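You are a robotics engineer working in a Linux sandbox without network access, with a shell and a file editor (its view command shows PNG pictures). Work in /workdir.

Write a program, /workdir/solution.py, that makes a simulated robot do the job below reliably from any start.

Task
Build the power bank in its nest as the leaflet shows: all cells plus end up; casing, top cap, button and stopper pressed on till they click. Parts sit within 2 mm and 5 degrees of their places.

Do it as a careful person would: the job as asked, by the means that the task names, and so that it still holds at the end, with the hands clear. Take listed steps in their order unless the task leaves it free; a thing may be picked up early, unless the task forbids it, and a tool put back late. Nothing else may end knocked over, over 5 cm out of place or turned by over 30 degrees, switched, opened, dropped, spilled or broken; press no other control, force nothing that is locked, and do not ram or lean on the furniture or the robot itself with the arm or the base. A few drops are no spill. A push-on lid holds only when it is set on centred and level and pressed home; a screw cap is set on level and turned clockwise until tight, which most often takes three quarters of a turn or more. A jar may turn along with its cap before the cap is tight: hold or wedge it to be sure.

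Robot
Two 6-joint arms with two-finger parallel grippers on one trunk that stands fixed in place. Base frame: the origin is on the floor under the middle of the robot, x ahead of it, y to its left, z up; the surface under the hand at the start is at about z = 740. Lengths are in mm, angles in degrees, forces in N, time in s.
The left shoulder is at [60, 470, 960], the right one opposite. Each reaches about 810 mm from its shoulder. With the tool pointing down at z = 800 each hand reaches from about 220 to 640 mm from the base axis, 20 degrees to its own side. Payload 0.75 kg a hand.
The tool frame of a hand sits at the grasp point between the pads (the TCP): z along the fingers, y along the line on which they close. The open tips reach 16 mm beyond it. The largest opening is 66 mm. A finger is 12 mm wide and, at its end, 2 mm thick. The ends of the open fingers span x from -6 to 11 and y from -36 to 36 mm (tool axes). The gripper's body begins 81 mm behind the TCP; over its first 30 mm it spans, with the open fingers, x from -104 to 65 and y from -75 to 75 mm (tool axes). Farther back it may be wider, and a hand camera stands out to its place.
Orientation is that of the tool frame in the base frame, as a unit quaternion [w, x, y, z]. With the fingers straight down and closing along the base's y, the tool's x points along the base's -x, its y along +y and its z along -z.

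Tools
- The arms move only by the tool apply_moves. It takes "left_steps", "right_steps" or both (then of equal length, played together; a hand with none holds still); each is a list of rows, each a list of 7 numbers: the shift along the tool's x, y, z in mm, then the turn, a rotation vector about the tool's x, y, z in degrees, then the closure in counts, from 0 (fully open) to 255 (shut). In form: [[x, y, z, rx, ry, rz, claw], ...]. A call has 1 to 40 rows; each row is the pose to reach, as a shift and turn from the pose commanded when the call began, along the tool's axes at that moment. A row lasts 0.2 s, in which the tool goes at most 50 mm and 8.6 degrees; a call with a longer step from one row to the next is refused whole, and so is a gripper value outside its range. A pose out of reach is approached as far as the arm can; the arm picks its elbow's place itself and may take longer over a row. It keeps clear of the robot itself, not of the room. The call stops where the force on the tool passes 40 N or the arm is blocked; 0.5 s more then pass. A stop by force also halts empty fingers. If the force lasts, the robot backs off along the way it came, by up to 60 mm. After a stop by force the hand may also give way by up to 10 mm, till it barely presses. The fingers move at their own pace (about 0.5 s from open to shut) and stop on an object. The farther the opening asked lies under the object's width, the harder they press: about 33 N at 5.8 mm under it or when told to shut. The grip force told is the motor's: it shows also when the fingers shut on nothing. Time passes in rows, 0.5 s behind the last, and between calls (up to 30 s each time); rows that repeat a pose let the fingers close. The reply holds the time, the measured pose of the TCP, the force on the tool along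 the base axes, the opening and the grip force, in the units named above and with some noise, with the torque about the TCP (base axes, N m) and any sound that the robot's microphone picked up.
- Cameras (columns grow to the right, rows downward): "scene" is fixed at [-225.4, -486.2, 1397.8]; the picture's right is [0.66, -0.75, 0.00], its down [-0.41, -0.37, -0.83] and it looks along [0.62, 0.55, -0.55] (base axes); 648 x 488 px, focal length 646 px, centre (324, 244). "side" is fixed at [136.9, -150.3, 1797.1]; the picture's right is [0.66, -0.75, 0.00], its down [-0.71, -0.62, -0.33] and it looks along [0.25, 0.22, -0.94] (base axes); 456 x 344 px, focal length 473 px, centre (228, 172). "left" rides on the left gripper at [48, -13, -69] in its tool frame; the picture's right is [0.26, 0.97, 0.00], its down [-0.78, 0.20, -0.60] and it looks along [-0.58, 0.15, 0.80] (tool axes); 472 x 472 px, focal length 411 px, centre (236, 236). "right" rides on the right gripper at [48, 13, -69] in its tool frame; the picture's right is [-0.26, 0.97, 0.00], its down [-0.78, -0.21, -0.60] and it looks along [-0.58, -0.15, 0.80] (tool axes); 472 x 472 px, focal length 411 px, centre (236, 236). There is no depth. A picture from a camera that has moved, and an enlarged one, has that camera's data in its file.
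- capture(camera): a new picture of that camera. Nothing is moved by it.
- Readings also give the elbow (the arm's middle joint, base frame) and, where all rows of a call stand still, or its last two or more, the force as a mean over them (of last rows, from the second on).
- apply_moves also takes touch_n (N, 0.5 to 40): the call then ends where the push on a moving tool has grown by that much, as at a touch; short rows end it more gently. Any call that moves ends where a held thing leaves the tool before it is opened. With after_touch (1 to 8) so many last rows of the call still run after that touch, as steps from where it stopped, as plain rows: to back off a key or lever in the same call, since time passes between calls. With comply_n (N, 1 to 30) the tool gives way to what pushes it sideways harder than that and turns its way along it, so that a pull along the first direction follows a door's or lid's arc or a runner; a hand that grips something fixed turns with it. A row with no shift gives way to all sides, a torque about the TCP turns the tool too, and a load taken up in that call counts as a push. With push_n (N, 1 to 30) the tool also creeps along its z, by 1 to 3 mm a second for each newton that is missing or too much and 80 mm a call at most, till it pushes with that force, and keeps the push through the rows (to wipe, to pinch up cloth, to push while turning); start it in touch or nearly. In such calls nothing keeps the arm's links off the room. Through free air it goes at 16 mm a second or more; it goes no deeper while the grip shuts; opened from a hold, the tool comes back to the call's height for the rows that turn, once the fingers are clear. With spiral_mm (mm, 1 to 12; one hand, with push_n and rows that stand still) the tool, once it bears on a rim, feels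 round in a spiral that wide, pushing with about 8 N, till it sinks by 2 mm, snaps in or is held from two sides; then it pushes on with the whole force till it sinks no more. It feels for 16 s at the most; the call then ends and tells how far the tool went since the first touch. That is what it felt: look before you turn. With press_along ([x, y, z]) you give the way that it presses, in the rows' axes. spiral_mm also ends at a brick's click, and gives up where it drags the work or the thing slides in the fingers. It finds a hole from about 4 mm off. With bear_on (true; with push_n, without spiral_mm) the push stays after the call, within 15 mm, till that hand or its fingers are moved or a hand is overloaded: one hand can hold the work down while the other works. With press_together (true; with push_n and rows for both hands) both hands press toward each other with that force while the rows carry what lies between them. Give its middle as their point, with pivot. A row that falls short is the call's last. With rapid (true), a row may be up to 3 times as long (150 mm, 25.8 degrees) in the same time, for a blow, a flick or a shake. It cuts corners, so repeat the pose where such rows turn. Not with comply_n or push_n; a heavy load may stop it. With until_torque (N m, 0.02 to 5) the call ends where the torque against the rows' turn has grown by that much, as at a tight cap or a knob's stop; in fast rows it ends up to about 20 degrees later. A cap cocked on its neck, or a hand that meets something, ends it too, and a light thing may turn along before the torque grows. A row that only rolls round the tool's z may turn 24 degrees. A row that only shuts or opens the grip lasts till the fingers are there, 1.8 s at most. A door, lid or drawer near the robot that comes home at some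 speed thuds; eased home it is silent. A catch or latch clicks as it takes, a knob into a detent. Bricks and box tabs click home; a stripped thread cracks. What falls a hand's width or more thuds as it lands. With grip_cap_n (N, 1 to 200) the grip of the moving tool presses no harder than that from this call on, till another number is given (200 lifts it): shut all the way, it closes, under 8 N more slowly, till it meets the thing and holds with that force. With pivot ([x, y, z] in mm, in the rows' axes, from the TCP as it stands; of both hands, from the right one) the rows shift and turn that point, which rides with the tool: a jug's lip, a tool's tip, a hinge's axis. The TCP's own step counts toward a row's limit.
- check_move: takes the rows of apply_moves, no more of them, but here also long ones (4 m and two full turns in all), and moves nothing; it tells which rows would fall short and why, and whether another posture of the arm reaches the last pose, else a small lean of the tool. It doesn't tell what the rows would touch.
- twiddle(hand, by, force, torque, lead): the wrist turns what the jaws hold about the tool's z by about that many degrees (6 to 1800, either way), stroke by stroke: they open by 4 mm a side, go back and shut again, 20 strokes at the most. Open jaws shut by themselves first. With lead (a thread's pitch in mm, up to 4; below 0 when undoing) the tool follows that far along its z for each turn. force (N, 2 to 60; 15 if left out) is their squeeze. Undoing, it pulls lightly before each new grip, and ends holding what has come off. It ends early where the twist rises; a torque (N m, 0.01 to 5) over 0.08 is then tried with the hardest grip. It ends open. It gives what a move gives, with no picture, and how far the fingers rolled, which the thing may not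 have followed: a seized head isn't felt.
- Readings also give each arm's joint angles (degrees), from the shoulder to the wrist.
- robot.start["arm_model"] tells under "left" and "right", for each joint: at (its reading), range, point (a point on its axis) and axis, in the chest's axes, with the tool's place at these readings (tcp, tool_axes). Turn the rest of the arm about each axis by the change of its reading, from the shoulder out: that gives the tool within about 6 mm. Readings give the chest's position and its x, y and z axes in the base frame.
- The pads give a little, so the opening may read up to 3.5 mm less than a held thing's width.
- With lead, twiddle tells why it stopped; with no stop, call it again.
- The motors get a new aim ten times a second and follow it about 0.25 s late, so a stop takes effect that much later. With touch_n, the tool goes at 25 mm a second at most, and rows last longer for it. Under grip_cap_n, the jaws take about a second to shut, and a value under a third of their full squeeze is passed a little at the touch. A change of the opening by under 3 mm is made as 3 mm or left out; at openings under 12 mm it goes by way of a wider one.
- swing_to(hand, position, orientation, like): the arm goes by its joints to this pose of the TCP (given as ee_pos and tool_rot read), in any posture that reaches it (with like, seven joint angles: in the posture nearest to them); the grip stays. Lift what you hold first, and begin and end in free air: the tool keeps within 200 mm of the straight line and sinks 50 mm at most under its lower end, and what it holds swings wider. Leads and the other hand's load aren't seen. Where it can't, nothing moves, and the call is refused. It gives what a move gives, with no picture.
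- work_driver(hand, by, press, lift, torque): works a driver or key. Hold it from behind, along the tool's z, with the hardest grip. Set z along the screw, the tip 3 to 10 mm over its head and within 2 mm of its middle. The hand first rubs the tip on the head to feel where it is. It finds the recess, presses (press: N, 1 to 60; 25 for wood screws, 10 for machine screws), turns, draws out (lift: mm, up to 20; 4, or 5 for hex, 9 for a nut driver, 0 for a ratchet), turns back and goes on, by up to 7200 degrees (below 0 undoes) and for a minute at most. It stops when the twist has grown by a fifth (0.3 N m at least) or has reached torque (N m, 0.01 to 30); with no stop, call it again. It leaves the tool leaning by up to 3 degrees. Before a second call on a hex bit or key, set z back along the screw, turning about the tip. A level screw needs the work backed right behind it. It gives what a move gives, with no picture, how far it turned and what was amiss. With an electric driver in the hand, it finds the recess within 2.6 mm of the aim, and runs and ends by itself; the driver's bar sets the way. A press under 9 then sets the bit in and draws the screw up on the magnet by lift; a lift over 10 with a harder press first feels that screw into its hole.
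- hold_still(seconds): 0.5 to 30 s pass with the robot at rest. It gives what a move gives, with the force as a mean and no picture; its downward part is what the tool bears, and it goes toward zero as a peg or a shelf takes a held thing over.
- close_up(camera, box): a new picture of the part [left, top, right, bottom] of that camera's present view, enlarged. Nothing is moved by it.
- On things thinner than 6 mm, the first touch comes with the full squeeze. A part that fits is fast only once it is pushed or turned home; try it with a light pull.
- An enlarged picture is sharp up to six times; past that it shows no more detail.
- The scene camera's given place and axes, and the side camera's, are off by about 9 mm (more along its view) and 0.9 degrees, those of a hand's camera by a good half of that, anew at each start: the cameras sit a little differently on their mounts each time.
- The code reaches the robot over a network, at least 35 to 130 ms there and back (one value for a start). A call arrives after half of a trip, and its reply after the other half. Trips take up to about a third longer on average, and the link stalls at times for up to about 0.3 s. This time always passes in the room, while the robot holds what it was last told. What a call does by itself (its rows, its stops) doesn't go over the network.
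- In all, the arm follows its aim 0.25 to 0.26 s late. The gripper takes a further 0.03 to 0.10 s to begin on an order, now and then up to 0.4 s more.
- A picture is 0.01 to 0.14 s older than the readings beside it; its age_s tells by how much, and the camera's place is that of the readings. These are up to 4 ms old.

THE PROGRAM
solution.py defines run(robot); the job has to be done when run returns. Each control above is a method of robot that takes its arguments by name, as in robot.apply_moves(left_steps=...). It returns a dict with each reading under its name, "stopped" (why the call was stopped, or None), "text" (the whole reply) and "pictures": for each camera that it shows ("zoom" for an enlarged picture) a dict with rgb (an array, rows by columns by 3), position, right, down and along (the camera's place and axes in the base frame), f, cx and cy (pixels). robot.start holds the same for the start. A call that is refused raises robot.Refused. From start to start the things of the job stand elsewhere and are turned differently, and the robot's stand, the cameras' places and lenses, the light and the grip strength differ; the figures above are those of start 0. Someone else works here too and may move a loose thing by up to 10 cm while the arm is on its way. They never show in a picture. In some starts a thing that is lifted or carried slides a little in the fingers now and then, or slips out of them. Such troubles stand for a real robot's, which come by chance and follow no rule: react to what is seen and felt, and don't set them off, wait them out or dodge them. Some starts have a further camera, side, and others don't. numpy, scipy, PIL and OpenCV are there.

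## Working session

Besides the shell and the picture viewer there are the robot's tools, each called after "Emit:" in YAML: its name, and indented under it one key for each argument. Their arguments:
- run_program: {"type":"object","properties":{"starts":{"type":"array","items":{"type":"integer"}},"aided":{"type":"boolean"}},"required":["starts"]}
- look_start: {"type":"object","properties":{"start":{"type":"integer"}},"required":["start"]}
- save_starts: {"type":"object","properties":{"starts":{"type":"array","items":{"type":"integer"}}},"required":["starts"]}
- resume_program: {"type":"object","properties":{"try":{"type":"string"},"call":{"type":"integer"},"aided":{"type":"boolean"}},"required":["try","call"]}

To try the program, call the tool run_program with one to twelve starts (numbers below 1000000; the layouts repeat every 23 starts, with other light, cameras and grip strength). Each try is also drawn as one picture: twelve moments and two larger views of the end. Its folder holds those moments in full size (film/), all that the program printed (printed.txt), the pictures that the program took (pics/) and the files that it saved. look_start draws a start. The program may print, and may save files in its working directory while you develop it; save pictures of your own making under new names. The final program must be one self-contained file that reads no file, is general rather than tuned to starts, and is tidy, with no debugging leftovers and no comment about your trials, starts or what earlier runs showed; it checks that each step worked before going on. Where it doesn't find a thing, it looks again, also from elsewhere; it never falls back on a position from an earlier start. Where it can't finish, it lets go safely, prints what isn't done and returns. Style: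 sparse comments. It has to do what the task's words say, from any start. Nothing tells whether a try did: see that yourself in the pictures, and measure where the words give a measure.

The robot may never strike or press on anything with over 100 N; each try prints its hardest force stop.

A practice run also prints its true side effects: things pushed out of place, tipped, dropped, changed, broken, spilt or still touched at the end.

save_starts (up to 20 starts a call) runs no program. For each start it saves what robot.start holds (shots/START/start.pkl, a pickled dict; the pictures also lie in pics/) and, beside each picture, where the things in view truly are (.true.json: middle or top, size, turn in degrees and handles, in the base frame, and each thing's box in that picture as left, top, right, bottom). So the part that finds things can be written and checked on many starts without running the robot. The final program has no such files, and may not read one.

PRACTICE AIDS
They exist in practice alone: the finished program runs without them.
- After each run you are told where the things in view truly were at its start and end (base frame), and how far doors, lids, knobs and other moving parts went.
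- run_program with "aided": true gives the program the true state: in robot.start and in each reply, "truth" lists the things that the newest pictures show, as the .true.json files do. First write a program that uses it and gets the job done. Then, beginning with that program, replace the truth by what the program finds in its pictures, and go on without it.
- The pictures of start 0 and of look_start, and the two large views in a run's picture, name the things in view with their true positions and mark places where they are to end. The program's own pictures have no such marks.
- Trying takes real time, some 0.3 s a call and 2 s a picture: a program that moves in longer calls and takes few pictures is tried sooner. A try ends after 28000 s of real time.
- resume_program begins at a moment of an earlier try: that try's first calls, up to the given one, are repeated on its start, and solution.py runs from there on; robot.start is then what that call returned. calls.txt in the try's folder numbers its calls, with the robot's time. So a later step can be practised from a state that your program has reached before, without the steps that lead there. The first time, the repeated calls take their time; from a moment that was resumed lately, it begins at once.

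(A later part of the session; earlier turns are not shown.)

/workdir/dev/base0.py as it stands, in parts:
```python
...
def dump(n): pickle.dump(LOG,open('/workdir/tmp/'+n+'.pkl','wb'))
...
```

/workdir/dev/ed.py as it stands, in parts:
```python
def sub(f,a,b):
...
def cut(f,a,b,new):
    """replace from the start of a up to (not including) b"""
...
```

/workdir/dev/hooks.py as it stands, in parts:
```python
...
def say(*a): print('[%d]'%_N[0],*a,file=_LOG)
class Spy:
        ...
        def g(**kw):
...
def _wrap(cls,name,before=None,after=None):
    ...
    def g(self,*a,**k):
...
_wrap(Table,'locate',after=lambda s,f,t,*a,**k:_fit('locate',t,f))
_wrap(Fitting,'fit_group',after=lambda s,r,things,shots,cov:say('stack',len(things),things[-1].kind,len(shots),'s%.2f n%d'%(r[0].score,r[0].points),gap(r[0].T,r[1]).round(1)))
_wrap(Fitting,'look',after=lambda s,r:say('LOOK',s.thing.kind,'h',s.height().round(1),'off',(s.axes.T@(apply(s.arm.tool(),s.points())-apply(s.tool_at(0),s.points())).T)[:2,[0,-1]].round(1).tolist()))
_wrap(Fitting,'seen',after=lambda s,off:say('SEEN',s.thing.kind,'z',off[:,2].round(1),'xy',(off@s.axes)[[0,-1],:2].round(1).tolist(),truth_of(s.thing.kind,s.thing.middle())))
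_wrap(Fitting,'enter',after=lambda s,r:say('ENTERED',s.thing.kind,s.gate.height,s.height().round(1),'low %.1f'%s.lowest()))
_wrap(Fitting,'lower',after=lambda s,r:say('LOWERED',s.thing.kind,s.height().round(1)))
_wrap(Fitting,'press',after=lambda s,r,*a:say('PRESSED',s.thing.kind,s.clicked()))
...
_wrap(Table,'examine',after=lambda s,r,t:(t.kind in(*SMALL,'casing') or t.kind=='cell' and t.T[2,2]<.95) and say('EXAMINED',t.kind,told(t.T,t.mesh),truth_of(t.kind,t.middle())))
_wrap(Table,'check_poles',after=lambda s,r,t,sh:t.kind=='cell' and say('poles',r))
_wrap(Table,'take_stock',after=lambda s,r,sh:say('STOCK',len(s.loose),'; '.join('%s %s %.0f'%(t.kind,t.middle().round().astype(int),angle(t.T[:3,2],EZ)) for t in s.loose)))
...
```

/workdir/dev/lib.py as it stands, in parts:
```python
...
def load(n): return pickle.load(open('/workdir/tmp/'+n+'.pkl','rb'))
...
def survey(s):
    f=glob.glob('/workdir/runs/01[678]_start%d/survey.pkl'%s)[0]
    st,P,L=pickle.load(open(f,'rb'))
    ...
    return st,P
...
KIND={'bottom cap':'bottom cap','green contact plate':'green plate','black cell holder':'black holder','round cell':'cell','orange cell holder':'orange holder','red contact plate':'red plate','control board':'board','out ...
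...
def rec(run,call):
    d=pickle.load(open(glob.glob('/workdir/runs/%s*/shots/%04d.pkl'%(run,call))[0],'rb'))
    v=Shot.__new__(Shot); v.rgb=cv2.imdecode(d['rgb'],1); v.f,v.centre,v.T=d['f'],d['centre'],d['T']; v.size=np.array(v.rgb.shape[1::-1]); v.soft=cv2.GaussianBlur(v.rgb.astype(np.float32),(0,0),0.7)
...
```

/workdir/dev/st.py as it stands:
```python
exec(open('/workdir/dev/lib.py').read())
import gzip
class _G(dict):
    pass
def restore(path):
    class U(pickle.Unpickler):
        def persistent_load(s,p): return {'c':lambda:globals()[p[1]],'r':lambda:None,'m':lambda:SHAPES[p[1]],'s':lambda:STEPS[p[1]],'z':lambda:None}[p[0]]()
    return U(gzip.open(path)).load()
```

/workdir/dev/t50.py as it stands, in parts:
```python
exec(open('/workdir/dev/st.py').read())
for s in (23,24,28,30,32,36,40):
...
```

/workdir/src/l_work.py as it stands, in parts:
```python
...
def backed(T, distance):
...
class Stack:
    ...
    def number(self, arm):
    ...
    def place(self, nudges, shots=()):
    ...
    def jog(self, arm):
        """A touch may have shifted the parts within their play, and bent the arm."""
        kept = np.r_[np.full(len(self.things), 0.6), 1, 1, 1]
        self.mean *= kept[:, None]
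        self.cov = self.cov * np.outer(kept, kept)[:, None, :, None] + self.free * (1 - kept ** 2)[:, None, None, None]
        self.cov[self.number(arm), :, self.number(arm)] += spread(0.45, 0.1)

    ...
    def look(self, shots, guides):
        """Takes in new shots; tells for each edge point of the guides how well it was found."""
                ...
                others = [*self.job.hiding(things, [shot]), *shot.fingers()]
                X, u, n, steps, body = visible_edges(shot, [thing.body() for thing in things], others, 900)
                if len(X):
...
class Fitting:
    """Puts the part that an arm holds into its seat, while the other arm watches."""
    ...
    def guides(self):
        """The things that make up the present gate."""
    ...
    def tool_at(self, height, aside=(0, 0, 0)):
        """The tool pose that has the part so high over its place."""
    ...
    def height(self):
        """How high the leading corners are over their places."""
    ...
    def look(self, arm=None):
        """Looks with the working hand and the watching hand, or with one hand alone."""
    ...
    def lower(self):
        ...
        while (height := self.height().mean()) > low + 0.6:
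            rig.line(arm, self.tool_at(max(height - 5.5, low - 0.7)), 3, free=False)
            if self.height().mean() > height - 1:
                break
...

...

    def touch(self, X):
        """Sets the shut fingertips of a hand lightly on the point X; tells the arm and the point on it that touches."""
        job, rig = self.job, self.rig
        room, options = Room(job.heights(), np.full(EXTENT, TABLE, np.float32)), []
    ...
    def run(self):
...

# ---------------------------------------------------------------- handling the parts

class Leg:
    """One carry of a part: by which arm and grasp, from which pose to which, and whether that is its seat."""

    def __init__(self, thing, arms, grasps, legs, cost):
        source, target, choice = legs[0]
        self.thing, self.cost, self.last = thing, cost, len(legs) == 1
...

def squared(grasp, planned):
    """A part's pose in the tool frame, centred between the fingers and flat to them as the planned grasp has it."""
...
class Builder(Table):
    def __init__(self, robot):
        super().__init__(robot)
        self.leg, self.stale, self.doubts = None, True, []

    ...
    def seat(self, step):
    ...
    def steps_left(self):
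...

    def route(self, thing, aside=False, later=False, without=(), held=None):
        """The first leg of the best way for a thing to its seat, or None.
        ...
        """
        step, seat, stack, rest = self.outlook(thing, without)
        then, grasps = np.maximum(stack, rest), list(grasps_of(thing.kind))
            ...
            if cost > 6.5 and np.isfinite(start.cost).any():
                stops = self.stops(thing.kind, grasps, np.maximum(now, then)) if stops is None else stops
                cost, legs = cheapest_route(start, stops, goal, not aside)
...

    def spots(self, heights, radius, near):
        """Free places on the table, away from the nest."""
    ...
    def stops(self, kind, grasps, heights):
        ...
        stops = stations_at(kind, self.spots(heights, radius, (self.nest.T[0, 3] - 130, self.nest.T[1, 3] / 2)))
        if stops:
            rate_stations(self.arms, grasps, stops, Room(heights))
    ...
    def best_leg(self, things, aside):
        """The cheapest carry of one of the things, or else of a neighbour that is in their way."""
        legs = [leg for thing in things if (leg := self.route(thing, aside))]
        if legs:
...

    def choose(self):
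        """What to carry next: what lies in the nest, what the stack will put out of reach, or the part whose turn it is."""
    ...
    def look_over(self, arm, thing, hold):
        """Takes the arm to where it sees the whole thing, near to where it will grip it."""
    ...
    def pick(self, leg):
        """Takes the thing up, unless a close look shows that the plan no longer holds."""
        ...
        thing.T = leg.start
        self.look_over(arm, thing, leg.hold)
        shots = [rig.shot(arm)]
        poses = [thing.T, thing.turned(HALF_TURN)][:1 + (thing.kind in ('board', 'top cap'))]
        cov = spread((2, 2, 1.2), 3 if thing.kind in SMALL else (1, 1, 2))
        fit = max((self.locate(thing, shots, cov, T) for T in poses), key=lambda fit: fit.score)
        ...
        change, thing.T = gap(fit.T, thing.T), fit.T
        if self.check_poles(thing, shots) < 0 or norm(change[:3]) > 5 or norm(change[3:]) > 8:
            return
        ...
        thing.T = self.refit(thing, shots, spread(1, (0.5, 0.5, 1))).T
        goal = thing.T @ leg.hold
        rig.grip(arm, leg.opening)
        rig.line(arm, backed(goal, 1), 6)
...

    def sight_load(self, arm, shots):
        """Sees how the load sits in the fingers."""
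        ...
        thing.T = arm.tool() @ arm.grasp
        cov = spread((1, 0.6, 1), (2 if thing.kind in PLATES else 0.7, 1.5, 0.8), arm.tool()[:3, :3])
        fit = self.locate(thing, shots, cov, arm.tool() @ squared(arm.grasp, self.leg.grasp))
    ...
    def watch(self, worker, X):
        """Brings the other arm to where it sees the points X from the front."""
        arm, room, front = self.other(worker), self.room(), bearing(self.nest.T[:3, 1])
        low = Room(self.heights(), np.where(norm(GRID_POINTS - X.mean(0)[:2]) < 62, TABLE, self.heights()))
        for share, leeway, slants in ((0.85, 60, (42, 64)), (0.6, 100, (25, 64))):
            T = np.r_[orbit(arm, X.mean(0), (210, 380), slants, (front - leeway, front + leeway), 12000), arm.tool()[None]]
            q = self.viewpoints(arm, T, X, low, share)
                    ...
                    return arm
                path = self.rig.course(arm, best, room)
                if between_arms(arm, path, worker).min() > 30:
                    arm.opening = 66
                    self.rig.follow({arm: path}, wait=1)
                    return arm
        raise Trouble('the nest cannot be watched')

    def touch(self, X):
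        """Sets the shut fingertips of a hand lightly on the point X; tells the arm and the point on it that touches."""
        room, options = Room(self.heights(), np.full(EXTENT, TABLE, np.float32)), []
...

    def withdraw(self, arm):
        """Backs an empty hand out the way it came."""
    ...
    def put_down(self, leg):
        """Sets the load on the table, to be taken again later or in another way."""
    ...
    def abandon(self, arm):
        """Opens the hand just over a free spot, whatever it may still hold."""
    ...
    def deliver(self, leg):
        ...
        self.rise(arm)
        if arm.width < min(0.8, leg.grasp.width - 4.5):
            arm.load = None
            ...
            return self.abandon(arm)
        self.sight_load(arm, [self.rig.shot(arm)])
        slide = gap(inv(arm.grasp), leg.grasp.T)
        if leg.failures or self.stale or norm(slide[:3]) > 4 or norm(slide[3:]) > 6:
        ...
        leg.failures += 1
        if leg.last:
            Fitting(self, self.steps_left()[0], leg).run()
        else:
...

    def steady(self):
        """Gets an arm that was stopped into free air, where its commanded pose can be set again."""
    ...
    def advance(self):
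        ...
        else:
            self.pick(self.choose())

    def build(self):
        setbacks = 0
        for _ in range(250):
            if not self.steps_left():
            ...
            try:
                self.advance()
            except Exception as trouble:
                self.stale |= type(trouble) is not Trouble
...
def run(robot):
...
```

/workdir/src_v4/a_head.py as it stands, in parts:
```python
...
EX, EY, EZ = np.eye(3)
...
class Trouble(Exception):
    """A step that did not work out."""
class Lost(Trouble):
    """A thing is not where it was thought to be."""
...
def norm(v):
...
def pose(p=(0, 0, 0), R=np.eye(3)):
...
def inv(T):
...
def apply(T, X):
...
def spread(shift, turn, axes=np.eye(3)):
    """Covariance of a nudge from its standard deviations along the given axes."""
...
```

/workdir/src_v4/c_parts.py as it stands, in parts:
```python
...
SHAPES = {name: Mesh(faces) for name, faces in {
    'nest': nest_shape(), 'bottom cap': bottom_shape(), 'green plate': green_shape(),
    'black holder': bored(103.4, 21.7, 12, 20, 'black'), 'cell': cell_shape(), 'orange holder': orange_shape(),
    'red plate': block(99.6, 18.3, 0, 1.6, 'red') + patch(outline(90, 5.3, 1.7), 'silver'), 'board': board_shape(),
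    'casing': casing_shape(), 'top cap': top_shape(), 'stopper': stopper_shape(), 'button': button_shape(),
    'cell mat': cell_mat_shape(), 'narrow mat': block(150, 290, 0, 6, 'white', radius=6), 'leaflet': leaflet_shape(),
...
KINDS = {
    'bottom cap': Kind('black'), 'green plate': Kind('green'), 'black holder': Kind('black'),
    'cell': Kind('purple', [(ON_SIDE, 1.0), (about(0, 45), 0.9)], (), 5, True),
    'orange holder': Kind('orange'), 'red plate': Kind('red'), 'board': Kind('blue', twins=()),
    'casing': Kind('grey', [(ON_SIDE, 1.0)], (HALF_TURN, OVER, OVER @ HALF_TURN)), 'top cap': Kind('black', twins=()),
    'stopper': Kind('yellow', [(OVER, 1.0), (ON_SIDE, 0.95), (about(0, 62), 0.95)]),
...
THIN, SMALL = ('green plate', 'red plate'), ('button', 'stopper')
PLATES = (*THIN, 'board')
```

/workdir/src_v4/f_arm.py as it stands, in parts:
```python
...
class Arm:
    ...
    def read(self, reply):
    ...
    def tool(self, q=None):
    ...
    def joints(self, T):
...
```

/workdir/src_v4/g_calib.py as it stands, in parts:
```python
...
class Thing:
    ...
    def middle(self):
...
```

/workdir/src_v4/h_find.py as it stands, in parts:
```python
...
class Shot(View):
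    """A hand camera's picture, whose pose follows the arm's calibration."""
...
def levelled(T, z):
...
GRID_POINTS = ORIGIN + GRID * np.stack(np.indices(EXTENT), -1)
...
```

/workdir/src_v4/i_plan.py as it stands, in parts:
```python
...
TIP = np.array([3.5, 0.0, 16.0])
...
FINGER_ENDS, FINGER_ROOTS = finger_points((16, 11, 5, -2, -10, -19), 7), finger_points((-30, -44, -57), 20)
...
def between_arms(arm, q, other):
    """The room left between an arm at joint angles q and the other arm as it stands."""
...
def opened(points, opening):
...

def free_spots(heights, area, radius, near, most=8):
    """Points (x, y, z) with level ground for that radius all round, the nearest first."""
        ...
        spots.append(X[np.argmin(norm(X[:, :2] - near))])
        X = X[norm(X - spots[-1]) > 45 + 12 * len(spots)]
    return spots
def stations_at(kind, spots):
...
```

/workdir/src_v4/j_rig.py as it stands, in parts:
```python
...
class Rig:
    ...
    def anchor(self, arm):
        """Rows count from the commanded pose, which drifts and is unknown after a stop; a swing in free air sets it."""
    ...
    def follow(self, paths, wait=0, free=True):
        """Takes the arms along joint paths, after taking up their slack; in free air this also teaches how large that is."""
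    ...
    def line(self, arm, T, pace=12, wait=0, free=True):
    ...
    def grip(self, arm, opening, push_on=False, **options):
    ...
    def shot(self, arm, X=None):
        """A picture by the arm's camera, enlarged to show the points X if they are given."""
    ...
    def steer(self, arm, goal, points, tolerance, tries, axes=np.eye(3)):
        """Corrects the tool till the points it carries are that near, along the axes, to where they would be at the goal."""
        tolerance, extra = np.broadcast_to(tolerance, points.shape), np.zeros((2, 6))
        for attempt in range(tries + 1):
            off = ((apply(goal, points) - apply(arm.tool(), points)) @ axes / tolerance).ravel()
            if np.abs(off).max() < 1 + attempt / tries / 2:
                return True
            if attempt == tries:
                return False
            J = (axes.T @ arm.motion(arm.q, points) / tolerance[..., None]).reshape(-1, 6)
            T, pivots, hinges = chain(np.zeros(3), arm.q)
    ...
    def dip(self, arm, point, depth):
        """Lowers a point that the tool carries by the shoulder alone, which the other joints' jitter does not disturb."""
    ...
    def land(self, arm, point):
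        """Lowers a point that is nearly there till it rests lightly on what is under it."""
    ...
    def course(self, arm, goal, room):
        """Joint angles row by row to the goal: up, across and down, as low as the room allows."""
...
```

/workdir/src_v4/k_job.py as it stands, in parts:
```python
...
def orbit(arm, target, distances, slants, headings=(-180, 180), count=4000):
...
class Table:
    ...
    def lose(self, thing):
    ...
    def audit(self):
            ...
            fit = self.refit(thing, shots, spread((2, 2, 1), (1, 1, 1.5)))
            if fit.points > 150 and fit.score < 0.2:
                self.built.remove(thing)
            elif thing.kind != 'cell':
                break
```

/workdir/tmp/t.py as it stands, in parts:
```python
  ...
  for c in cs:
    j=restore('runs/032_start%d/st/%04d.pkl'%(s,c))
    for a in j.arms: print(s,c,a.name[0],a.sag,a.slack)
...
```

```bash
cd /workdir; cat > /tmp/e2.py <<'EOF'
exec(open('/workdir/dev/ed.py').read())
L='l_work.py'
cut(L,"        kept = np.r_[np.full(len(self.things), 0.6), 1, 1, 1]","        self.cov[self.number(arm), :, self.number(arm)] += spread(0.45, 0.1)","        self.cov += 0.4 * self.free\n")
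sub(L,"""            rig.line(arm, self.tool_at(max(height - 5.5, low - 0.7)), 3, free=False)
""","""            if height > low + 3.5:
                rig.line(arm, self.tool_at(max(height - 5.5, low)), 3, free=False)
            else:
                rig.dip(arm, self.points().mean(0), height - low + 0.5)
""")
sub('j_rig.py',"""            if np.abs(off).max() < 1 + attempt / tries / 2:
                return True
            if attempt == tries:
                return False
""","""            if attempt == tries or np.abs(off).max() < 1 + attempt / tries / 2:
                return np.abs(off).max()
""")
sub('j_rig.py','''"""Corrects the tool till the points it carries are that near, along the axes, to where they would be at the goal."""''',
'''"""Corrects the tool till the points it carries are that near, along the axes, to where they would be at the goal.

        Tells how far off they stay, in tolerances.
        """''')
sub(L,"""def squared(grasp, planned):""","""def holds(arm, grasp):
    return arm.width > 0.25 and -4.5 < arm.width - grasp.width < 3


def squared(grasp, planned):""")
sub(L,"""# ---------------------------------------------------------------- handling the parts
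""","""# ---------------------------------------------------------------- handling the parts

# Thin plates roll out of a hard grip.
GRIPS, HARD_GRIP = {'green plate': 5, 'red plate': 5, 'board': 15}, 200
TIPS = TIP + np.outer((-0.1, 0.1), EY)

""")
# routes
cut(L,"    def route(self, thing, aside=False","        step, seat, stack, rest = self.outlook",
'''    def route(self, thing, aside=False, later=False, without=(), held=None, avoid=(), spots=8):
        """The first leg of the best way for a thing to its seat, or None.

        aside: by way of a spot on the table, away from the points to avoid; later: as it would be when its turn has come;
        held: the leg that has it in hand.
        """
''')
sub(L,"self.stops(thing.kind, grasps, np.maximum(now, then))","self.stops(thing.kind, grasps, np.maximum(now, then), avoid, spots)")
cut(L,"    def spots(self, heights, radius, near):","        if stops:",
'''    def spots(self, heights, radius, near, avoid=(), most=8):
        """Free places on the table, away from the nest."""
        area = self.area & (norm(GRID_POINTS - self.nest.T[:2, 3]) > 70)
        for X in avoid:
            area &= norm(GRID_POINTS - X[:2]) > 50
        return free_spots(heights, area, radius + 12, near, most) or free_spots(heights, area, radius, near, most)

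    def stops(self, kind, grasps, heights, avoid, most):
        radius = norm((SHAPES[kind].hi - SHAPES[kind].lo)[[0, 2]]) / 2 + 6
        stops = stations_at(kind, self.spots(heights, radius, (self.nest.T[0, 3] - 130, self.nest.T[1, 3] / 2), avoid, most))
''')
sub('i_plan.py',"def free_spots(heights, area, radius, near, most=8):","def free_spots(heights, area, radius, near, most):")
sub('i_plan.py',"45 + 12 * len(spots)]","45 + 96 * len(spots) / most]")
cut(L,"        legs = [leg for thing in things if (leg := self.route(thing, aside))]","    def choose(self):",
'''        for spots in (8, 24):
            legs = [leg for thing in things if (leg := self.route(thing, aside, spots=spots))]
            if legs:
                return min(legs, key=lambda leg: leg.cost)
        for thing in things:
            spacing = {other: min(norm(other.middle() - X) for X in (thing.middle(), self.nest.T[:3, 3]))
                       for other in self.loose if other is not thing and self.cleared[other.kind] < 2 * KINDS[other.kind].count}
            near = sorted(spacing, key=spacing.get)[:6]
            for blockers in [[other] for other in near] + [near]:
                freed = self.route(thing, aside, without=blockers)
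                for other in blockers if freed else ():
                    if leg := self.route(other, aside=True, avoid=[thing.middle(), other.middle(), freed.end[:3, 3]]):
                        self.cleared[other.kind] += 1
                        return leg

''')
sub(L,"self.leg, self.stale, self.doubts = None, True, []","self.leg, self.stale, self.doubts, self.cleared = None, True, [], collections.Counter()")
# pick
sub(L,"""        self.look_over(arm, thing, leg.hold)
        shots = [rig.shot(arm)]
        poses""","""        self.look_over(arm, thing, leg.hold)
        rig.anchor(arm)
        shots = [rig.shot(arm)]
        poses""")
sub(L,"if self.check_poles(thing, shots) < 0 or","if self.check_poles(thing, shots) or")
cut(L,"        goal = thing.T @ leg.hold\n","    def sight_load(self",
'''        self.grasp(leg)

    def grasp(self, leg):
        """Closes the fingers on a thing that they stand just over; a thin plate on the bare table is scraped up."""
        arm, rig, thing = leg.arm, self.rig, leg.thing
        goal, scraped = thing.T @ leg.hold, thing.kind in THIN and apply(leg.grasp.T, FINGER_ENDS)[:, 2].min() > 0
        rig.grip(arm, leg.opening)
        rig.line(arm, backed(goal, 1), 6)
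        points = opened(TIPS, leg.opening) if thing.kind in THIN else TIP[None]
        rig.steer(arm, goal, points, (1.5, 1.0, 0.6), 8, levelled(goal, 0)[:3, :3])
        if scraped:
            rig.land(arm, TIP)
        taken = inv(arm.tool()) @ thing.T
        for _ in range(5):
            rig.grip(arm, 0, scraped, grip_cap_n=GRIPS.get(thing.kind, HARD_GRIP))
            if arm.squeeze > 2.5 and arm.width < leg.grasp.width + 1.5:
                break
        if not holds(arm, leg.grasp):
            rig.grip(arm, leg.opening)
            self.withdraw(arm)
            arm.shunned.append(goal)
            self.lose(thing)
        self.loose.remove(thing)
        arm.load, arm.grasp, self.leg = thing, squared(taken, leg.grasp), leg

''')
sub(L,"(2 if thing.kind in PLATES else 0.7, 1.5, 0.8)","(2 if thing.kind in THIN else 0.7, 1.5, 0.8)")
sub(L,'''"""Brings the other arm to where it sees the points X from the front."""''','''"""Brings the other arm to where it sees the points X, best from the front; None if there is no such place."""''')
sub(L,"((0.85, 60, (42, 64)), (0.6, 100, (25, 64)))","((0.85, 60, (42, 64)), (0.6, 100, (25, 64)), (0.4, 180, (15, 70)))")
sub(L,"""            T = np.r_[orbit(arm, X.mean(0), (210, 380), slants""","""            T = np.r_[orbit(arm, X.mean(0), (210, 320 + leeway), slants""")
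sub(L,"""                path = self.rig.course(arm, best, room)
                if between_arms(arm, path, worker).min() > 30:
                    arm.opening = 66
                    self.rig.follow({arm: path}, wait=1)
                    return arm
        raise Trouble('the nest cannot be watched')
""","""                try:
                    path = self.rig.course(arm, best, room)
                except Trouble:
                    continue
                if between_arms(arm, path, worker).min() > 30:
                    arm.opening = 66
                    self.rig.follow({arm: path}, wait=1)
                    return arm
""")
cut(L,'''    def touch(self, X):
        """Sets the shut fingertips of a hand lightly on the point X; tells the arm and the point on it that touches."""
        room''',"    def withdraw(self, arm):","")
cut(L,"        if arm.width < min(0.8, leg.grasp.width - 4.5):","        self.sight_load(arm, [self.rig.shot(arm)])\n        slide",
'''        if arm.width < 0.25:
            arm.load = None
            raise Lost('the %s has slipped out' % thing.kind)
        if not holds(arm, leg.grasp) or leg.failures > 3:
            return self.abandon(arm)
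''')
cut(L,"        if leg.last:\n            Fitting","    def steady(self):",
'''        with shunning(arm, leg.end @ inv(arm.grasp)):
            if leg.last:
                Fitting(self, self.steps_left()[0], leg).run()
            else:
                self.put_down(leg)

''')
sub(L,"def holds(arm, grasp):",'''@contextlib.contextmanager
def shunning(arm, T):
    """Makes the arm's plans avoid the tool pose T from now on if something goes wrong meanwhile."""
    try:
        yield
    except Lost:
        raise
    except Trouble:
        arm.shunned.append(T)
        raise


def holds(arm, grasp):''')
sub(L,"            self.pick(self.choose())\n","""            leg = self.choose()
            with shunning(leg.arm, leg.start @ leg.hold):
                self.pick(leg)
""")
cut(L,"        for _ in range(250):","            try:\n                self.advance()","""        while self.steps_left() and self.rig.time < PATIENCE:
""")
sub(L,"TIPS = TIP + np.outer((-0.1, 0.1), EY)\n","TIPS = TIP + np.outer((-0.1, 0.1), EY)\nPATIENCE = 2600  # seconds after which no further attempt is begun\n")
sub('k_job.py',"""            if fit.points > 150 and fit.score < 0.2:
                self.built.remove(thing)
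""","""            if fit.points > 150 and fit.score < 0.2:
                self.built = [t for t in self.built if t is not thing and t.step.base != thing.kind]
""")
# hooks
H='/workdir/dev/hooks.py'
cut(H,"_wrap(Fitting,'fit_group'","_wrap(Fitting,'seen'",'''def _stack(s,found,shots,guides):
    ax=s.things[0].T[:3,:3]; g=np.mean([s.links[s.things.index(t)]@s.mean for t in guides],0)
    say('stack',len(shots),'s%.2f n%d'%(found.mean() if len(found) else 0,len(found)),'guide',(g[:3]@ax).round(1),g[3:].round(1),*['%s %s'%(sh.arm.name[0],np.r_[s.mean[s.number(sh.arm)][:3]@ax,s.mean[s.number(sh.arm)][3:]].round(1)) for sh in shots])
_wrap(Stack,'look',after=_stack)
_wrap(Fitting,'look',after=lambda s,r,*a:s.arm.load and say('LOOK',s.thing.kind,'h',s.height().round(1),'off',(s.axes.T@(apply(s.arm.tool(),s.points())-apply(s.tool_at(0),s.points())).T)[:2,[0,-1]].round(1).tolist()))
_wrap(Rig,'steer',after=lambda s,r,*a,**k:r>1.5 and say('STEER miss %.1f'%r))
_wrap(Builder,'watch',after=lambda s,r,*a:r or say('NOWATCH'))
_wrap(Builder,'grasp',after=lambda s,r,l:say('GRIPPED',l.arm.width,l.arm.squeeze,'want',l.grasp.width))
''')
sub(H,"say('LOWERED',s.thing.kind,s.height().round(1))","say('LOWERED',s.thing.kind,r,s.height().round(1))")
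sub(H,"say('poles',r)","say('poles',r,'%.1f'%t.polarity)")
EOF
python3 /tmp/e2.py && dev/b.sh; grep -n "self.grasp\b" src/*.py | head
```

```text
2791 solution.py
src/f_arm.py:30:        self.load = self.grasp = None  # the thing held, and its pose in the tool frame
src/l_work.py:426:        self.arm, self.grasp = arms[choice // len(grasps)], grasps[choice % len(grasps)]
src/l_work.py:428:        self.hold = inv(self.start) @ skewed(self.start @ self.grasp.T, *skew)
src/l_work.py:608:        self.grasp(leg)
```

```bash
cd /workdir; cat > dev/replay.py <<'EOF'
# replay recorded shots of the fittings of a run through Stack
exec(open('/workdir/dev/st.py').read())
run=sys.argv[1]; only=sys.argv[2].split(',') if len(sys.argv)>2 else None; verbose=len(sys.argv)>3
D='/workdir/runs/'+run; states=sorted(int(f[:4]) for f in os.listdir(D+'/st')); shots=sorted(int(f[:4]) for f in os.listdir(D+'/shots'))
def fix(job):
    for a in job.arms:
        a.__dict__.setdefault('trim',np.eye(4)); a.__dict__.setdefault('shunned',[])
    for t in job.loose+job.built+[a.load for a in job.arms if a.load]: t.__dict__.setdefault('polarity',3)
def shot_at(job,c):
    d=pickle.load(open(D+'/shots/%04d.pkl'%c,'rb')); keep=[a.trim for a in job.arms]
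    for a,F in zip(job.arms,d['fingers']):
        a.trim=d.get('trims',[np.eye(4)]*2)[job.arms.index(a)]
        a.q=a.joints(pose((F[0][:3,3]+F[1][:3,3])/2,F[0][:3,:3])); a.width=norm(F[0][:3,3]-F[1][:3,3])
    for a,k in zip(job.arms,keep): a.trim=k
    arm=job.arms[d['arm']=='right']; T=d['T']
    s=Shot(dict(rgb=cv2.imdecode(d['rgb'],1),f=d['f'],cx=d['centre'][0],cy=d['centre'][1],position=T[:3,3],right=T[:3,0],down=T[:3,1],along=T[:3,2]),arm); s.d=d
    return s
out=[]
for a,b in zip(states,states[1:]+[9999]):
    job=restore(D+'/st/%04d.pkl'%a); fix(job)
    if not any(x.load for x in job.arms) or not job.leg.last: continue
    leg=job.leg; arm=leg.arm; thing=arm.load
    if only and thing.kind not in only or thing.kind!=job.steps_left()[0].kind: continue
    for t in job.built: t.T=job.seat(t.step)
    cs=[c for c in shots if a<c<=b][:13]
    if len(cs)<3: continue
    try:
        job.sight_load(arm,[shot_at(job,cs[0])]); F=Fitting(job,job.steps_left()[0],leg); cs=cs[1:]; n=0
        while cs:
            S=[shot_at(job,cs.pop(0))]
            if cs and cs[0]==S[0].d.get('c',0)+0: pass
            if n and cs: S.append(shot_at(job,cs.pop(0)))
            if not S[0].d['load'] or S[0].arm is not arm: break
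            if thing.kind=='casing': F.gate=[g for g in F.step.gates if g.height<F.height().mean()+4 or g is F.step.gates[-1]][0]
            if n>1: F.stack.jog(arm)
            t0=time.process_time(); found=F.stack.look(S,F.guides()); n+=1
            tr={(t['name'],tuple(t['centre'])):t for s in S for t in s.d['truth']}.values()
            def true(t):
                c=[x['centre'] for x in tr if KIND.get(x['name'])==t.kind and norm(np.subtract(x['centre'],t.middle()))<10]
                return np.array(c[0],float) if c else np.full(3,np.nan)
            G=[g for g in F.guides() if g.kind!='nest'] 
            e=(thing.middle()-true(thing)-np.mean([g.middle()-true(g) for g in G],0))@F.axes if G else np.full(3,np.nan)
            out.append((thing.kind,n,e,found.mean() if len(found) else np.nan,len(found),time.process_time()-t0))
            if verbose:
                st=F.stack; print(thing.kind,n,'h %.1f'%F.height().mean(),'err',e.round(1),'s%.2f n%d'%out[-1][3:5],'t%.1f'%out[-1][5],'guide',(np.mean([st.links[st.things.index(g)]@st.mean for g in F.guides()],0)[:3]@F.axes).round(1),*[st.mean[st.number(s.arm)].round(1) for s in S])
    except Trouble as e: print(a,thing.kind,e)
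pickle.dump(out,open('/workdir/tmp/replay_%s.pkl'%run,'wb'))
EOF
OMP_NUM_THREADS=1 timeout 500 python3 dev/replay.py 032_start28 "bottom cap,green plate,black holder,cell,orange holder,red plate,casing,top cap,button,stopper" v 2>&1 | tail -70 | cut -c1-190
```

```text
bottom cap 1 h 29.8 err [nan nan nan] s0.58 n164 t0.1 guide [ 0. -0. -0.] [ 0.1  0.1  0.1 -0.  -0.   0. ]
bottom cap 2 h 13.7 err [nan nan nan] s0.57 n682 t0.3 guide [-0. -0. -0.] [-0.2  0.4 -0.1  0.  -0.  -0. ] [ 0.7 -0.4  0.2  0.1  0.1 -0.1]
bottom cap 3 h 5.6 err [nan nan nan] s0.56 n804 t0.2 guide [0. 0. 0.] [ 0.   0.4 -0.2  0.1  0.  -0. ] [ 0.6 -0.3  0.2  0.   0.1 -0.1]
green plate 1 h 25.2 err [-0.3 -0.2  0.8] s0.50 n100 t0.2 guide [ 0.1  0.2 -0. ] [ 0.3  0.2  0.2 -0.  -0.   0. ]
green plate 2 h 11.7 err [0.3 0.2 0.2] s0.36 n342 t0.4 guide [ 0.1  0.  -0.1] [-0.1  0.4  0.   0.  -0.  -0. ] [-0.2 -0.2  0.2 -0.   0.1 -0. ]
green plate 3 h 3.5 err [-0.3 -0.7  1. ] s0.36 n416 t0.4 guide [ 0.2  0.3 -0.2] [-0.4  0.5 -0.2 -0.  -0.1 -0.1] [-0.2 -0.2  0.3 -0.   0.2 -0.1]
black holder 1 h 20.8 err [ 0.8 -0.  -0.1] s0.59 n126 t0.2 guide [-0.1 -0.  -0. ] [ 0.2  0.   0.6 -0.1  0.  -0.1]
black holder 2 h 13.5 err [ 0.1  0.5 -0.4] s0.27 n269 t0.4 guide [-0.1 -0.2 -0.1] [ 0.1  0.4  0.2 -0.  -0.1 -0.1] [ 0.4 -0.6  0.6  0.1  0.1 -0.1]
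black holder 3 h 3.5 err [0.  0.  0.6] s0.41 n246 t0.4 guide [-0.2 -0.7 -0.2] [ 0.1  0.3  0.2  0.  -0.  -0.1] [ 0.3 -0.6  0.5  0.1  0.1 -0.2]
black holder 4 h 8.8 err [ 0.4  0.9 -0.1] s0.31 n264 t0.4 guide [-0.2 -0.6 -0.2] [ 0.1  0.5  0.7  0.1 -0.  -0.1] [ 0.2 -0.5  0.5  0.1  0.2 -0.2]
black holder 5 h 3.5 err [ 0.6 -1.   1.6] s0.37 n205 t0.4 guide [-0.3  0.  -0.1] [ 0.2  0.8  0.1  0.1 -0.  -0.1] [ 0.2 -0.5  0.5  0.1  0.2 -0.2]
black holder 6 h 9.2 err [ 0.5  0.6 -0.7] s0.32 n277 t0.4 guide [-0.1 -0.5 -0.2] [ 0.1  0.4  0.6  0.1  0.  -0.1] [ 0.1 -0.5  0.4  0.1  0.2 -0.2]
black holder 7 h 2.5 err [-0.3 -0.6  0.6] s0.56 n20 t0.2 guide [-0.1 -0.6 -0.2] [ 0.3  0.3  0.2  0.1  0.  -0.1]
cell 1 h 33.4 err [0.1 0.3 0.7] s0.63 n159 t0.2 guide [-0.3 -0.1 -0. ] [ 0.7  0.2  0.1 -0.  -0.  -0. ]
cell 2 h 15.7 err [ 0.3 -0.4  1. ] s0.61 n365 t0.4 guide [-0.2 -0.3 -0.1] [ 0.1  0.3 -0.3 -0.1 -0.2 -0. ] [ 0.4 -0.5  0.5  0.   0.2 -0.1]
cell 1 h 32.8 err [1.4 0.3 1. ] s0.59 n157 t0.2 guide [-0.2 -0.2 -0. ] [ 0.8  0.2  0.1 -0.  -0.1 -0. ]
cell 2 h 16.5 err [ 0.3 -0.9  0.8] s0.59 n333 t0.4 guide [-0.2 -0.4 -0.1] [ 0.2  0.1 -0.1 -0.1 -0.1 -0. ] [ 1.   0.1  0.6  0.1  0.2 -0.2]
cell 1 h 29.1 err [-0.2  0.1  0.4] s0.50 n172 t0.3 guide [-0.1  0.2 -0. ] [-0.4  0.4 -0.2  0.1 -0.1  0.1]
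cell 2 h 18.1 err [-0.4 -0.1  0.3] s0.55 n239 t0.4 guide [0.1 0.4 0.1] [ 0.1  0.4 -0.   0.1 -0.1  0. ] [-0.1  0.1  0.1 -0.2  0.1 -0. ]
cell 1 h 26.5 err [ 2.1 -0.9  0.8] snan n0 t0.1 guide [-0.1  0.4  0. ] [ 0.  -0.3 -0.1  0.  -0.1 -0. ]
cell 2 h 17.8 err [ 0.7 -0.3  0.1] s0.46 n197 t0.4 guide [-0.4  0.1  0.1] [-0.3 -0.2  0.1  0.1 -0.1 -0. ] [-0.1 -0.3 -0.3 -0.   0.1 -0. ]
cell 1 h 28.9 err [-1.9  1.4 -0.8] s0.22 n72 t0.3 guide [-0.6 -0.   0. ] [-0.2 -0.  -0.2  0.1 -0.2 -0.1]
cell 2 h 17.4 err [-0.8  0.2 -0.4] s0.35 n175 t0.5 guide [-0.6  0.2  0.1] [-0.1 -0.  -0.1  0.2 -0.1 -0.1] [ 0.3  0.3  0.3 -0.2  0.  -0. ]
cell 1 h 28.4 err [-1.8  2.  -1.3] s0.18 n69 t0.3 guide [-0.5 -0.8  0.1] [ 0.1 -0.1 -0.2  0.2 -0.2  0. ]
cell 2 h 16.5 err [-0.4  0.7 -1.2] s0.22 n136 t0.5 guide [-0.4 -0.2  0.2] [-0.4  0.1 -0.3  0.2 -0.1  0. ] [ 0.2  0.3  0.1 -0.1  0.  -0. ]
orange holder 1 h 29.2 err [0.6 0.1 0.6] s0.71 n113 t0.3 guide [-0.  -0.1  0. ] [-0.4  0.3 -0.1  0.   0.  -0. ]
orange holder 2 h 13.9 err [ 0.6 -0.6  0.2] s0.51 n177 t0.7 guide [-0.1 -0.3  0. ] [-0.5  0.3  0.1  0.  -0.1 -0.1] [ 0.1 -0.8 -0.2  0.   0.1 -0.1]
orange holder 3 h 4.6 err [ 0.3 -0.2 -0.1] s0.66 n151 t0.6 guide [ 0.1 -0.2  0.1] [-0.3  0.5  0.1  0.  -0.1 -0.1] [ 0.2 -0.8 -0.4  0.   0.1 -0.1]
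red plate 1 h 25.1 err [0.1 0.5 0.7] s0.52 n140 t0.4 guide [-0.1  1.2 -0. ] [ 0.4  0.  -0.   0.  -0.1 -0.1]
red plate 2 h 8.0 err [-0.  -0.5  0.6] s0.45 n184 t0.9 guide [ 0.3  1.1 -0. ] [-0.5  0.   0.1  0.1 -0.1 -0. ] [ 0.6  0.6  0.1 -0.1  0.  -0.1]
red plate 3 h 2.8 err [-1.   0.3  0.4] s0.49 n153 t0.6 guide [ 0.4  0.6 -0.1] [-0.3  0.1 -0.2  0.1 -0.2  0. ] [ 0.6  0.5  0.1 -0.1  0.  -0.1]
casing 1 h 95.0 err [-0.   1.  -0.2] snan n0 t0.3 guide [0.  0.1 0. ] [-0.1 -0.1 -0.  -0.  -0.   0. ]
casing 2 h 87.2 err [-0.5 -0.1 -1. ] s0.33 n136 t0.6 guide [-0.5  0.5  0. ] [-0.1  0.1 -0.1 -0.1 -0.  -0. ] [ 0.4 -1.  -0.1  0.1 -0.1 -0.1]
casing 3 h 64.7 err [ 0.2  0.  -0.9] s0.26 n75 t0.5 guide [-0.4  0.1  0. ] [-0.2  0.3 -0.2 -0.  -0.  -0. ] [ 0.3 -1.  -0.1  0.1  0.  -0.1]
casing 4 h 15.1 err [-0.   0.3 -0.5] s0.17 n2 t0.6 guide [-0.4 -0.1  0. ] [-0.1  0.4 -0.4 -0.  -0.   0. ] [ 0.2 -0.9 -0.1  0.1  0.  -0.1]
casing 5 h 8.7 err [ 0.1  0.1 -0.8] s0.36 n107 t0.5 guide [-0.2 -0.4 -0. ] [-0.   0.5 -0.6 -0.  -0.   0.1] [ 0.2 -1.  -0.2  0.1  0.  -0.1]
casing 6 h 2.6 err [ 0.7  0.  -0.9] s0.26 n44 t0.6 guide [-0.2 -0.4 -0. ] [-0.1  0.6 -0.7 -0.  -0.   0.1] [ 0.2 -1.  -0.2  0.1  0.  -0.1]
top cap 1 h 39.9 err [-0.2  0.4 -0.3] s0.82 n30 t0.3 guide [-0.1 -0.2  0. ] [ 0.3 -0.6 -0.1 -0.  -0.   0. ]
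top cap 2 h 15.9 err [ 0.   0.5 -0.2] s0.50 n98 t0.7 guide [-0.2 -0.5 -0. ] [ 0.2 -0.4  0.1  0.1  0.   0. ] [ 0.3 -0.1  0.2 -0.1  0.  -0. ]
top cap 3 h 5.0 err [ 0.2  2.  -1.2] s0.49 n103 t0.8 guide [-0.1 -0.6  0.1] [ 0.8 -0.5 -0.   0.2  0.3  0.1] [ 0.4  0.1  0.1 -0.1  0.  -0.1]
top cap 4 h 18.4 err [ 0.2  1.2 -0.8] s0.48 n95 t0.6 guide [ 0.3 -0.5  0.1] [ 0.9 -0.4  0.2  0.3  0.3  0.1] [ 0.3  0.1  0.1 -0.1 -0.  -0.1]
top cap 5 h 5.5 err [-0.3  0.3  0.3] s0.60 n131 t0.6 guide [ 0.3 -0.5 -0. ] [ 0.3 -0.6  0.4  0.2  0.3  0. ] [ 0.3  0.2  0.1 -0.1  0.  -0.1]
top cap 6 h 18.4 err [-0.   0.7  0.3] s0.53 n160 t0.6 guide [ 0.3 -0.3 -0. ] [ 0.3 -0.7  0.5  0.2  0.3  0. ] [ 0.3  0.2  0.1 -0.1  0.  -0.1]
top cap 7 h 7.0 err [0.4 3.1 0.8] snan n0 t0.3 guide [ 0.3 -0.3 -0. ] [ 0.2 -0.6  0.5  0.2  0.4  0. ]
top cap 1 h 34.1 err [-0.  -0.5 -0. ] s0.90 n30 t0.3 guide [-0. -0. -0.] [ 0.1 -0.1 -0.  -0.  -0.  -0. ]
top cap 2 h 16.1 err [-0.1 -0.5 -0.1] s0.48 n95 t0.6 guide [ 0.2 -0.1 -0. ] [ 0.1 -0.2 -0.1  0.1  0.  -0. ] [ 0.1  0.3  0.1 -0.1  0.  -0.1]
top cap 3 h 5.8 err [-0.5 -0.1 -0.4] s0.59 n92 t0.6 guide [ 0.2 -0.3 -0.1] [-0.1 -0.5  0.   0.1  0.1 -0. ] [ 0.1  0.3  0.  -0.2  0.1 -0.1]
top cap 4 h 20.4 err [-0.   0.3  0.3] s0.47 n143 t0.5 guide [ 0.4 -0.1 -0. ] [ 0.1 -0.5  0.3  0.1  0.1  0. ] [ 0.1  0.3 -0.  -0.2  0.1 -0.1]
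top cap 5 h 5.9 err [-0.6  0.9 -0.3] s0.29 n106 t0.6 guide [ 0.3  0.6 -0. ] [ 0.  -0.4  0.4  0.1  0.2  0. ] [ 0.1  0.3  0.  -0.2  0.1 -0.1]
top cap 6 h 19.9 err [-0.5  0.1 -0.3] s0.50 n136 t0.6 guide [ 0.4 -0.3 -0. ] [ 0.5 -0.3  0.7  0.1  0.2  0. ] [ 0.2  0.4  0.  -0.2  0.1 -0.1]
top cap 7 h 6.6 err [-0.4  0.4  1.4] snan n0 t0.3 guide [ 0.4 -0.3 -0. ] [ 0.7 -0.3  0.7  0.1  0.2 -0. ]
top cap 1 h 26.9 err [-0.6 -0.5 -0.3] s0.90 n31 t0.3 guide [ 0.1 -0.   0. ] [-0.   0.8 -0.   0.   0.   0. ]
top cap 2 h 8.5 err [-0.8  0.1 -0.7] s0.58 n105 t0.7 guide [ 0.  -0.3 -0. ] [ 0.2  1.1  0.1 -0.1  0.1  0.1] [ 0.  -0.5 -0.2  0.  -0.  -0.1]
top cap 3 h 3.6 err [-0.1  0.2 -0.6] s0.60 n104 t0.7 guide [-0.1 -0.7 -0.1] [ 0.1  1.1 -0.1 -0.2  0.1  0.1] [ 0.2 -0.5 -0.2  0.  -0.  -0.2]
button 1 h 22.1 err [-0.7 -0.5 -3.8] s0.66 n101 t0.4 guide [-0.3 -0.4  0. ] [-0.3 -0.  -0.2  0.1  0.1  0. ]
button 2 h 12.0 err [-0.6 -0.5 -1.8] s0.82 n214 t0.6 guide [-0.  -0.1  0.1] [-0.1 -0.1 -0.3  0.2  0.   0. ] [-0.2  0.7 -0.3 -0.1 -0.2 -0. ]
button 3 h 4.4 err [ 0.2  0.1 -0.6] s0.83 n188 t0.7 guide [0.3 0.7 0.1] [-0.3 -0.1 -0.3  0.2  0.  -0. ] [-0.2  0.7 -0.3 -0.2 -0.2 -0. ]
stopper 1 h 36.1 err [-0.   0.3 -1.1] s0.66 n94 t0.3 guide [ 0.1 -0.5 -0. ] [-0.6  0.2  0.2 -0.   0.1 -0. ]
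stopper 2 h 17.4 err [ 0.4  0.3 -0.8] s0.86 n196 t0.6 guide [-0.  -0.   0.1] [ 0.   0.4  0.3 -0.1  0.1 -0. ] [ 0.2 -0.8 -0.2  0.1 -0.3 -0.1]
stopper 3 h 3.3 err [-0.2  0.2  0. ] s0.85 n176 t0.6 guide [0.  0.2 0.1] [ 0.2  0.4  0.2 -0.1  0.2  0. ] [ 0.1 -0.9 -0.3  0.1 -0.3 -0.1]
```

```bash
cd /workdir; cat > dev/rstat.py <<'EOF'
import pickle,glob,numpy as np,collections,sys
np.set_printoptions(precision=2,suppress=True,linewidth=200)
R=[r for f in glob.glob('/workdir/tmp/replay_%s*.pkl'%sys.argv[1]) for r in pickle.load(open(f,'rb'))]
for k in dict.fromkeys(r[0] for r in R):
    E=np.array([r[2] for r in R if r[0]==k and r[1]>1 and np.isfinite(r[2]).all()]); s=np.array([r[3] for r in R if r[0]==k and r[4]>100])
    if len(E): print('%-14s n%3d mean'%(k,len(E)),E.mean(0),'sd',E.std(0),'max',np.abs(E).max(0),'min score',np.sort(s)[:3],'t %.1f'%np.mean([r[5] for r in R if r[0]==k]))
EOF
sed -i 's/others, 900)/others, 1600)/' src/l_work.py
(for s in 23 24 28 30; do OMP_NUM_THREADS=1 timeout 250 python3 dev/replay.py 032_start$s "green plate,black holder,cell,orange holder,red plate,casing,top cap,button,stopper" 2>&1 | tail -3; done) & (for s in 32 36 40; do OMP_NUM_THREADS=1 timeout 250 python3 dev/replay.py 032_start$s "green plate,black holder,cell,orange holder,red plate,casing,top cap,button,stopper" 2>&1 | tail -3; done); wait; python3 dev/rstat.py 032
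```

```text
green plate    n 16 mean [-0.15 -0.3   0.53] sd [0.35 0.34 0.54] max [0.87 1.16 1.39] min score [0.27 0.29 0.31] t 0.3
black holder   n 18 mean [-0.03  0.12  0.15] sd [0.46 0.61 0.67] max [1.06 1.08 1.55] min score [0.29 0.31 0.31] t 0.3
cell           n 34 mean [ 0.   -0.26  0.12] sd [0.47 0.59 1.14] max [1.12 2.51 4.45] min score [0.01 0.07 0.14] t 0.3
orange holder  n 10 mean [ 0.27 -0.17  0.19] sd [0.26 0.28 0.31] max [0.66 0.61 0.75] min score [0.39 0.47 0.49] t 0.5
red plate      n 22 mean [-0.05 -0.44  0.22] sd [0.53 0.56 0.63] max [1.49 1.67 1.72] min score [0.21 0.37 0.38] t 0.5
casing         n  5 mean [ 0.13  0.22 -0.86] sd [0.4  0.24 0.14] max [0.77 0.59 0.98] min score [0.23 0.36 0.38] t 0.5
top cap        n 14 mean [-0.2   0.73 -0.15] sd [0.34 0.9  0.66] max [0.85 3.2  1.32] min score [0.35 0.49 0.49] t 0.5
button         n  2 mean [-0.21 -0.19 -1.08] sd [0.48 0.27 0.63] max [0.69 0.46 1.71] min score [0.64 0.81 0.82] t 0.5
stopper        n  2 mean [ 0.12  0.06 -0.5 ] sd [0.29 0.15 0.15] max [0.42 0.2  0.65] min score [0.65 0.84 0.85] t 0.4
```

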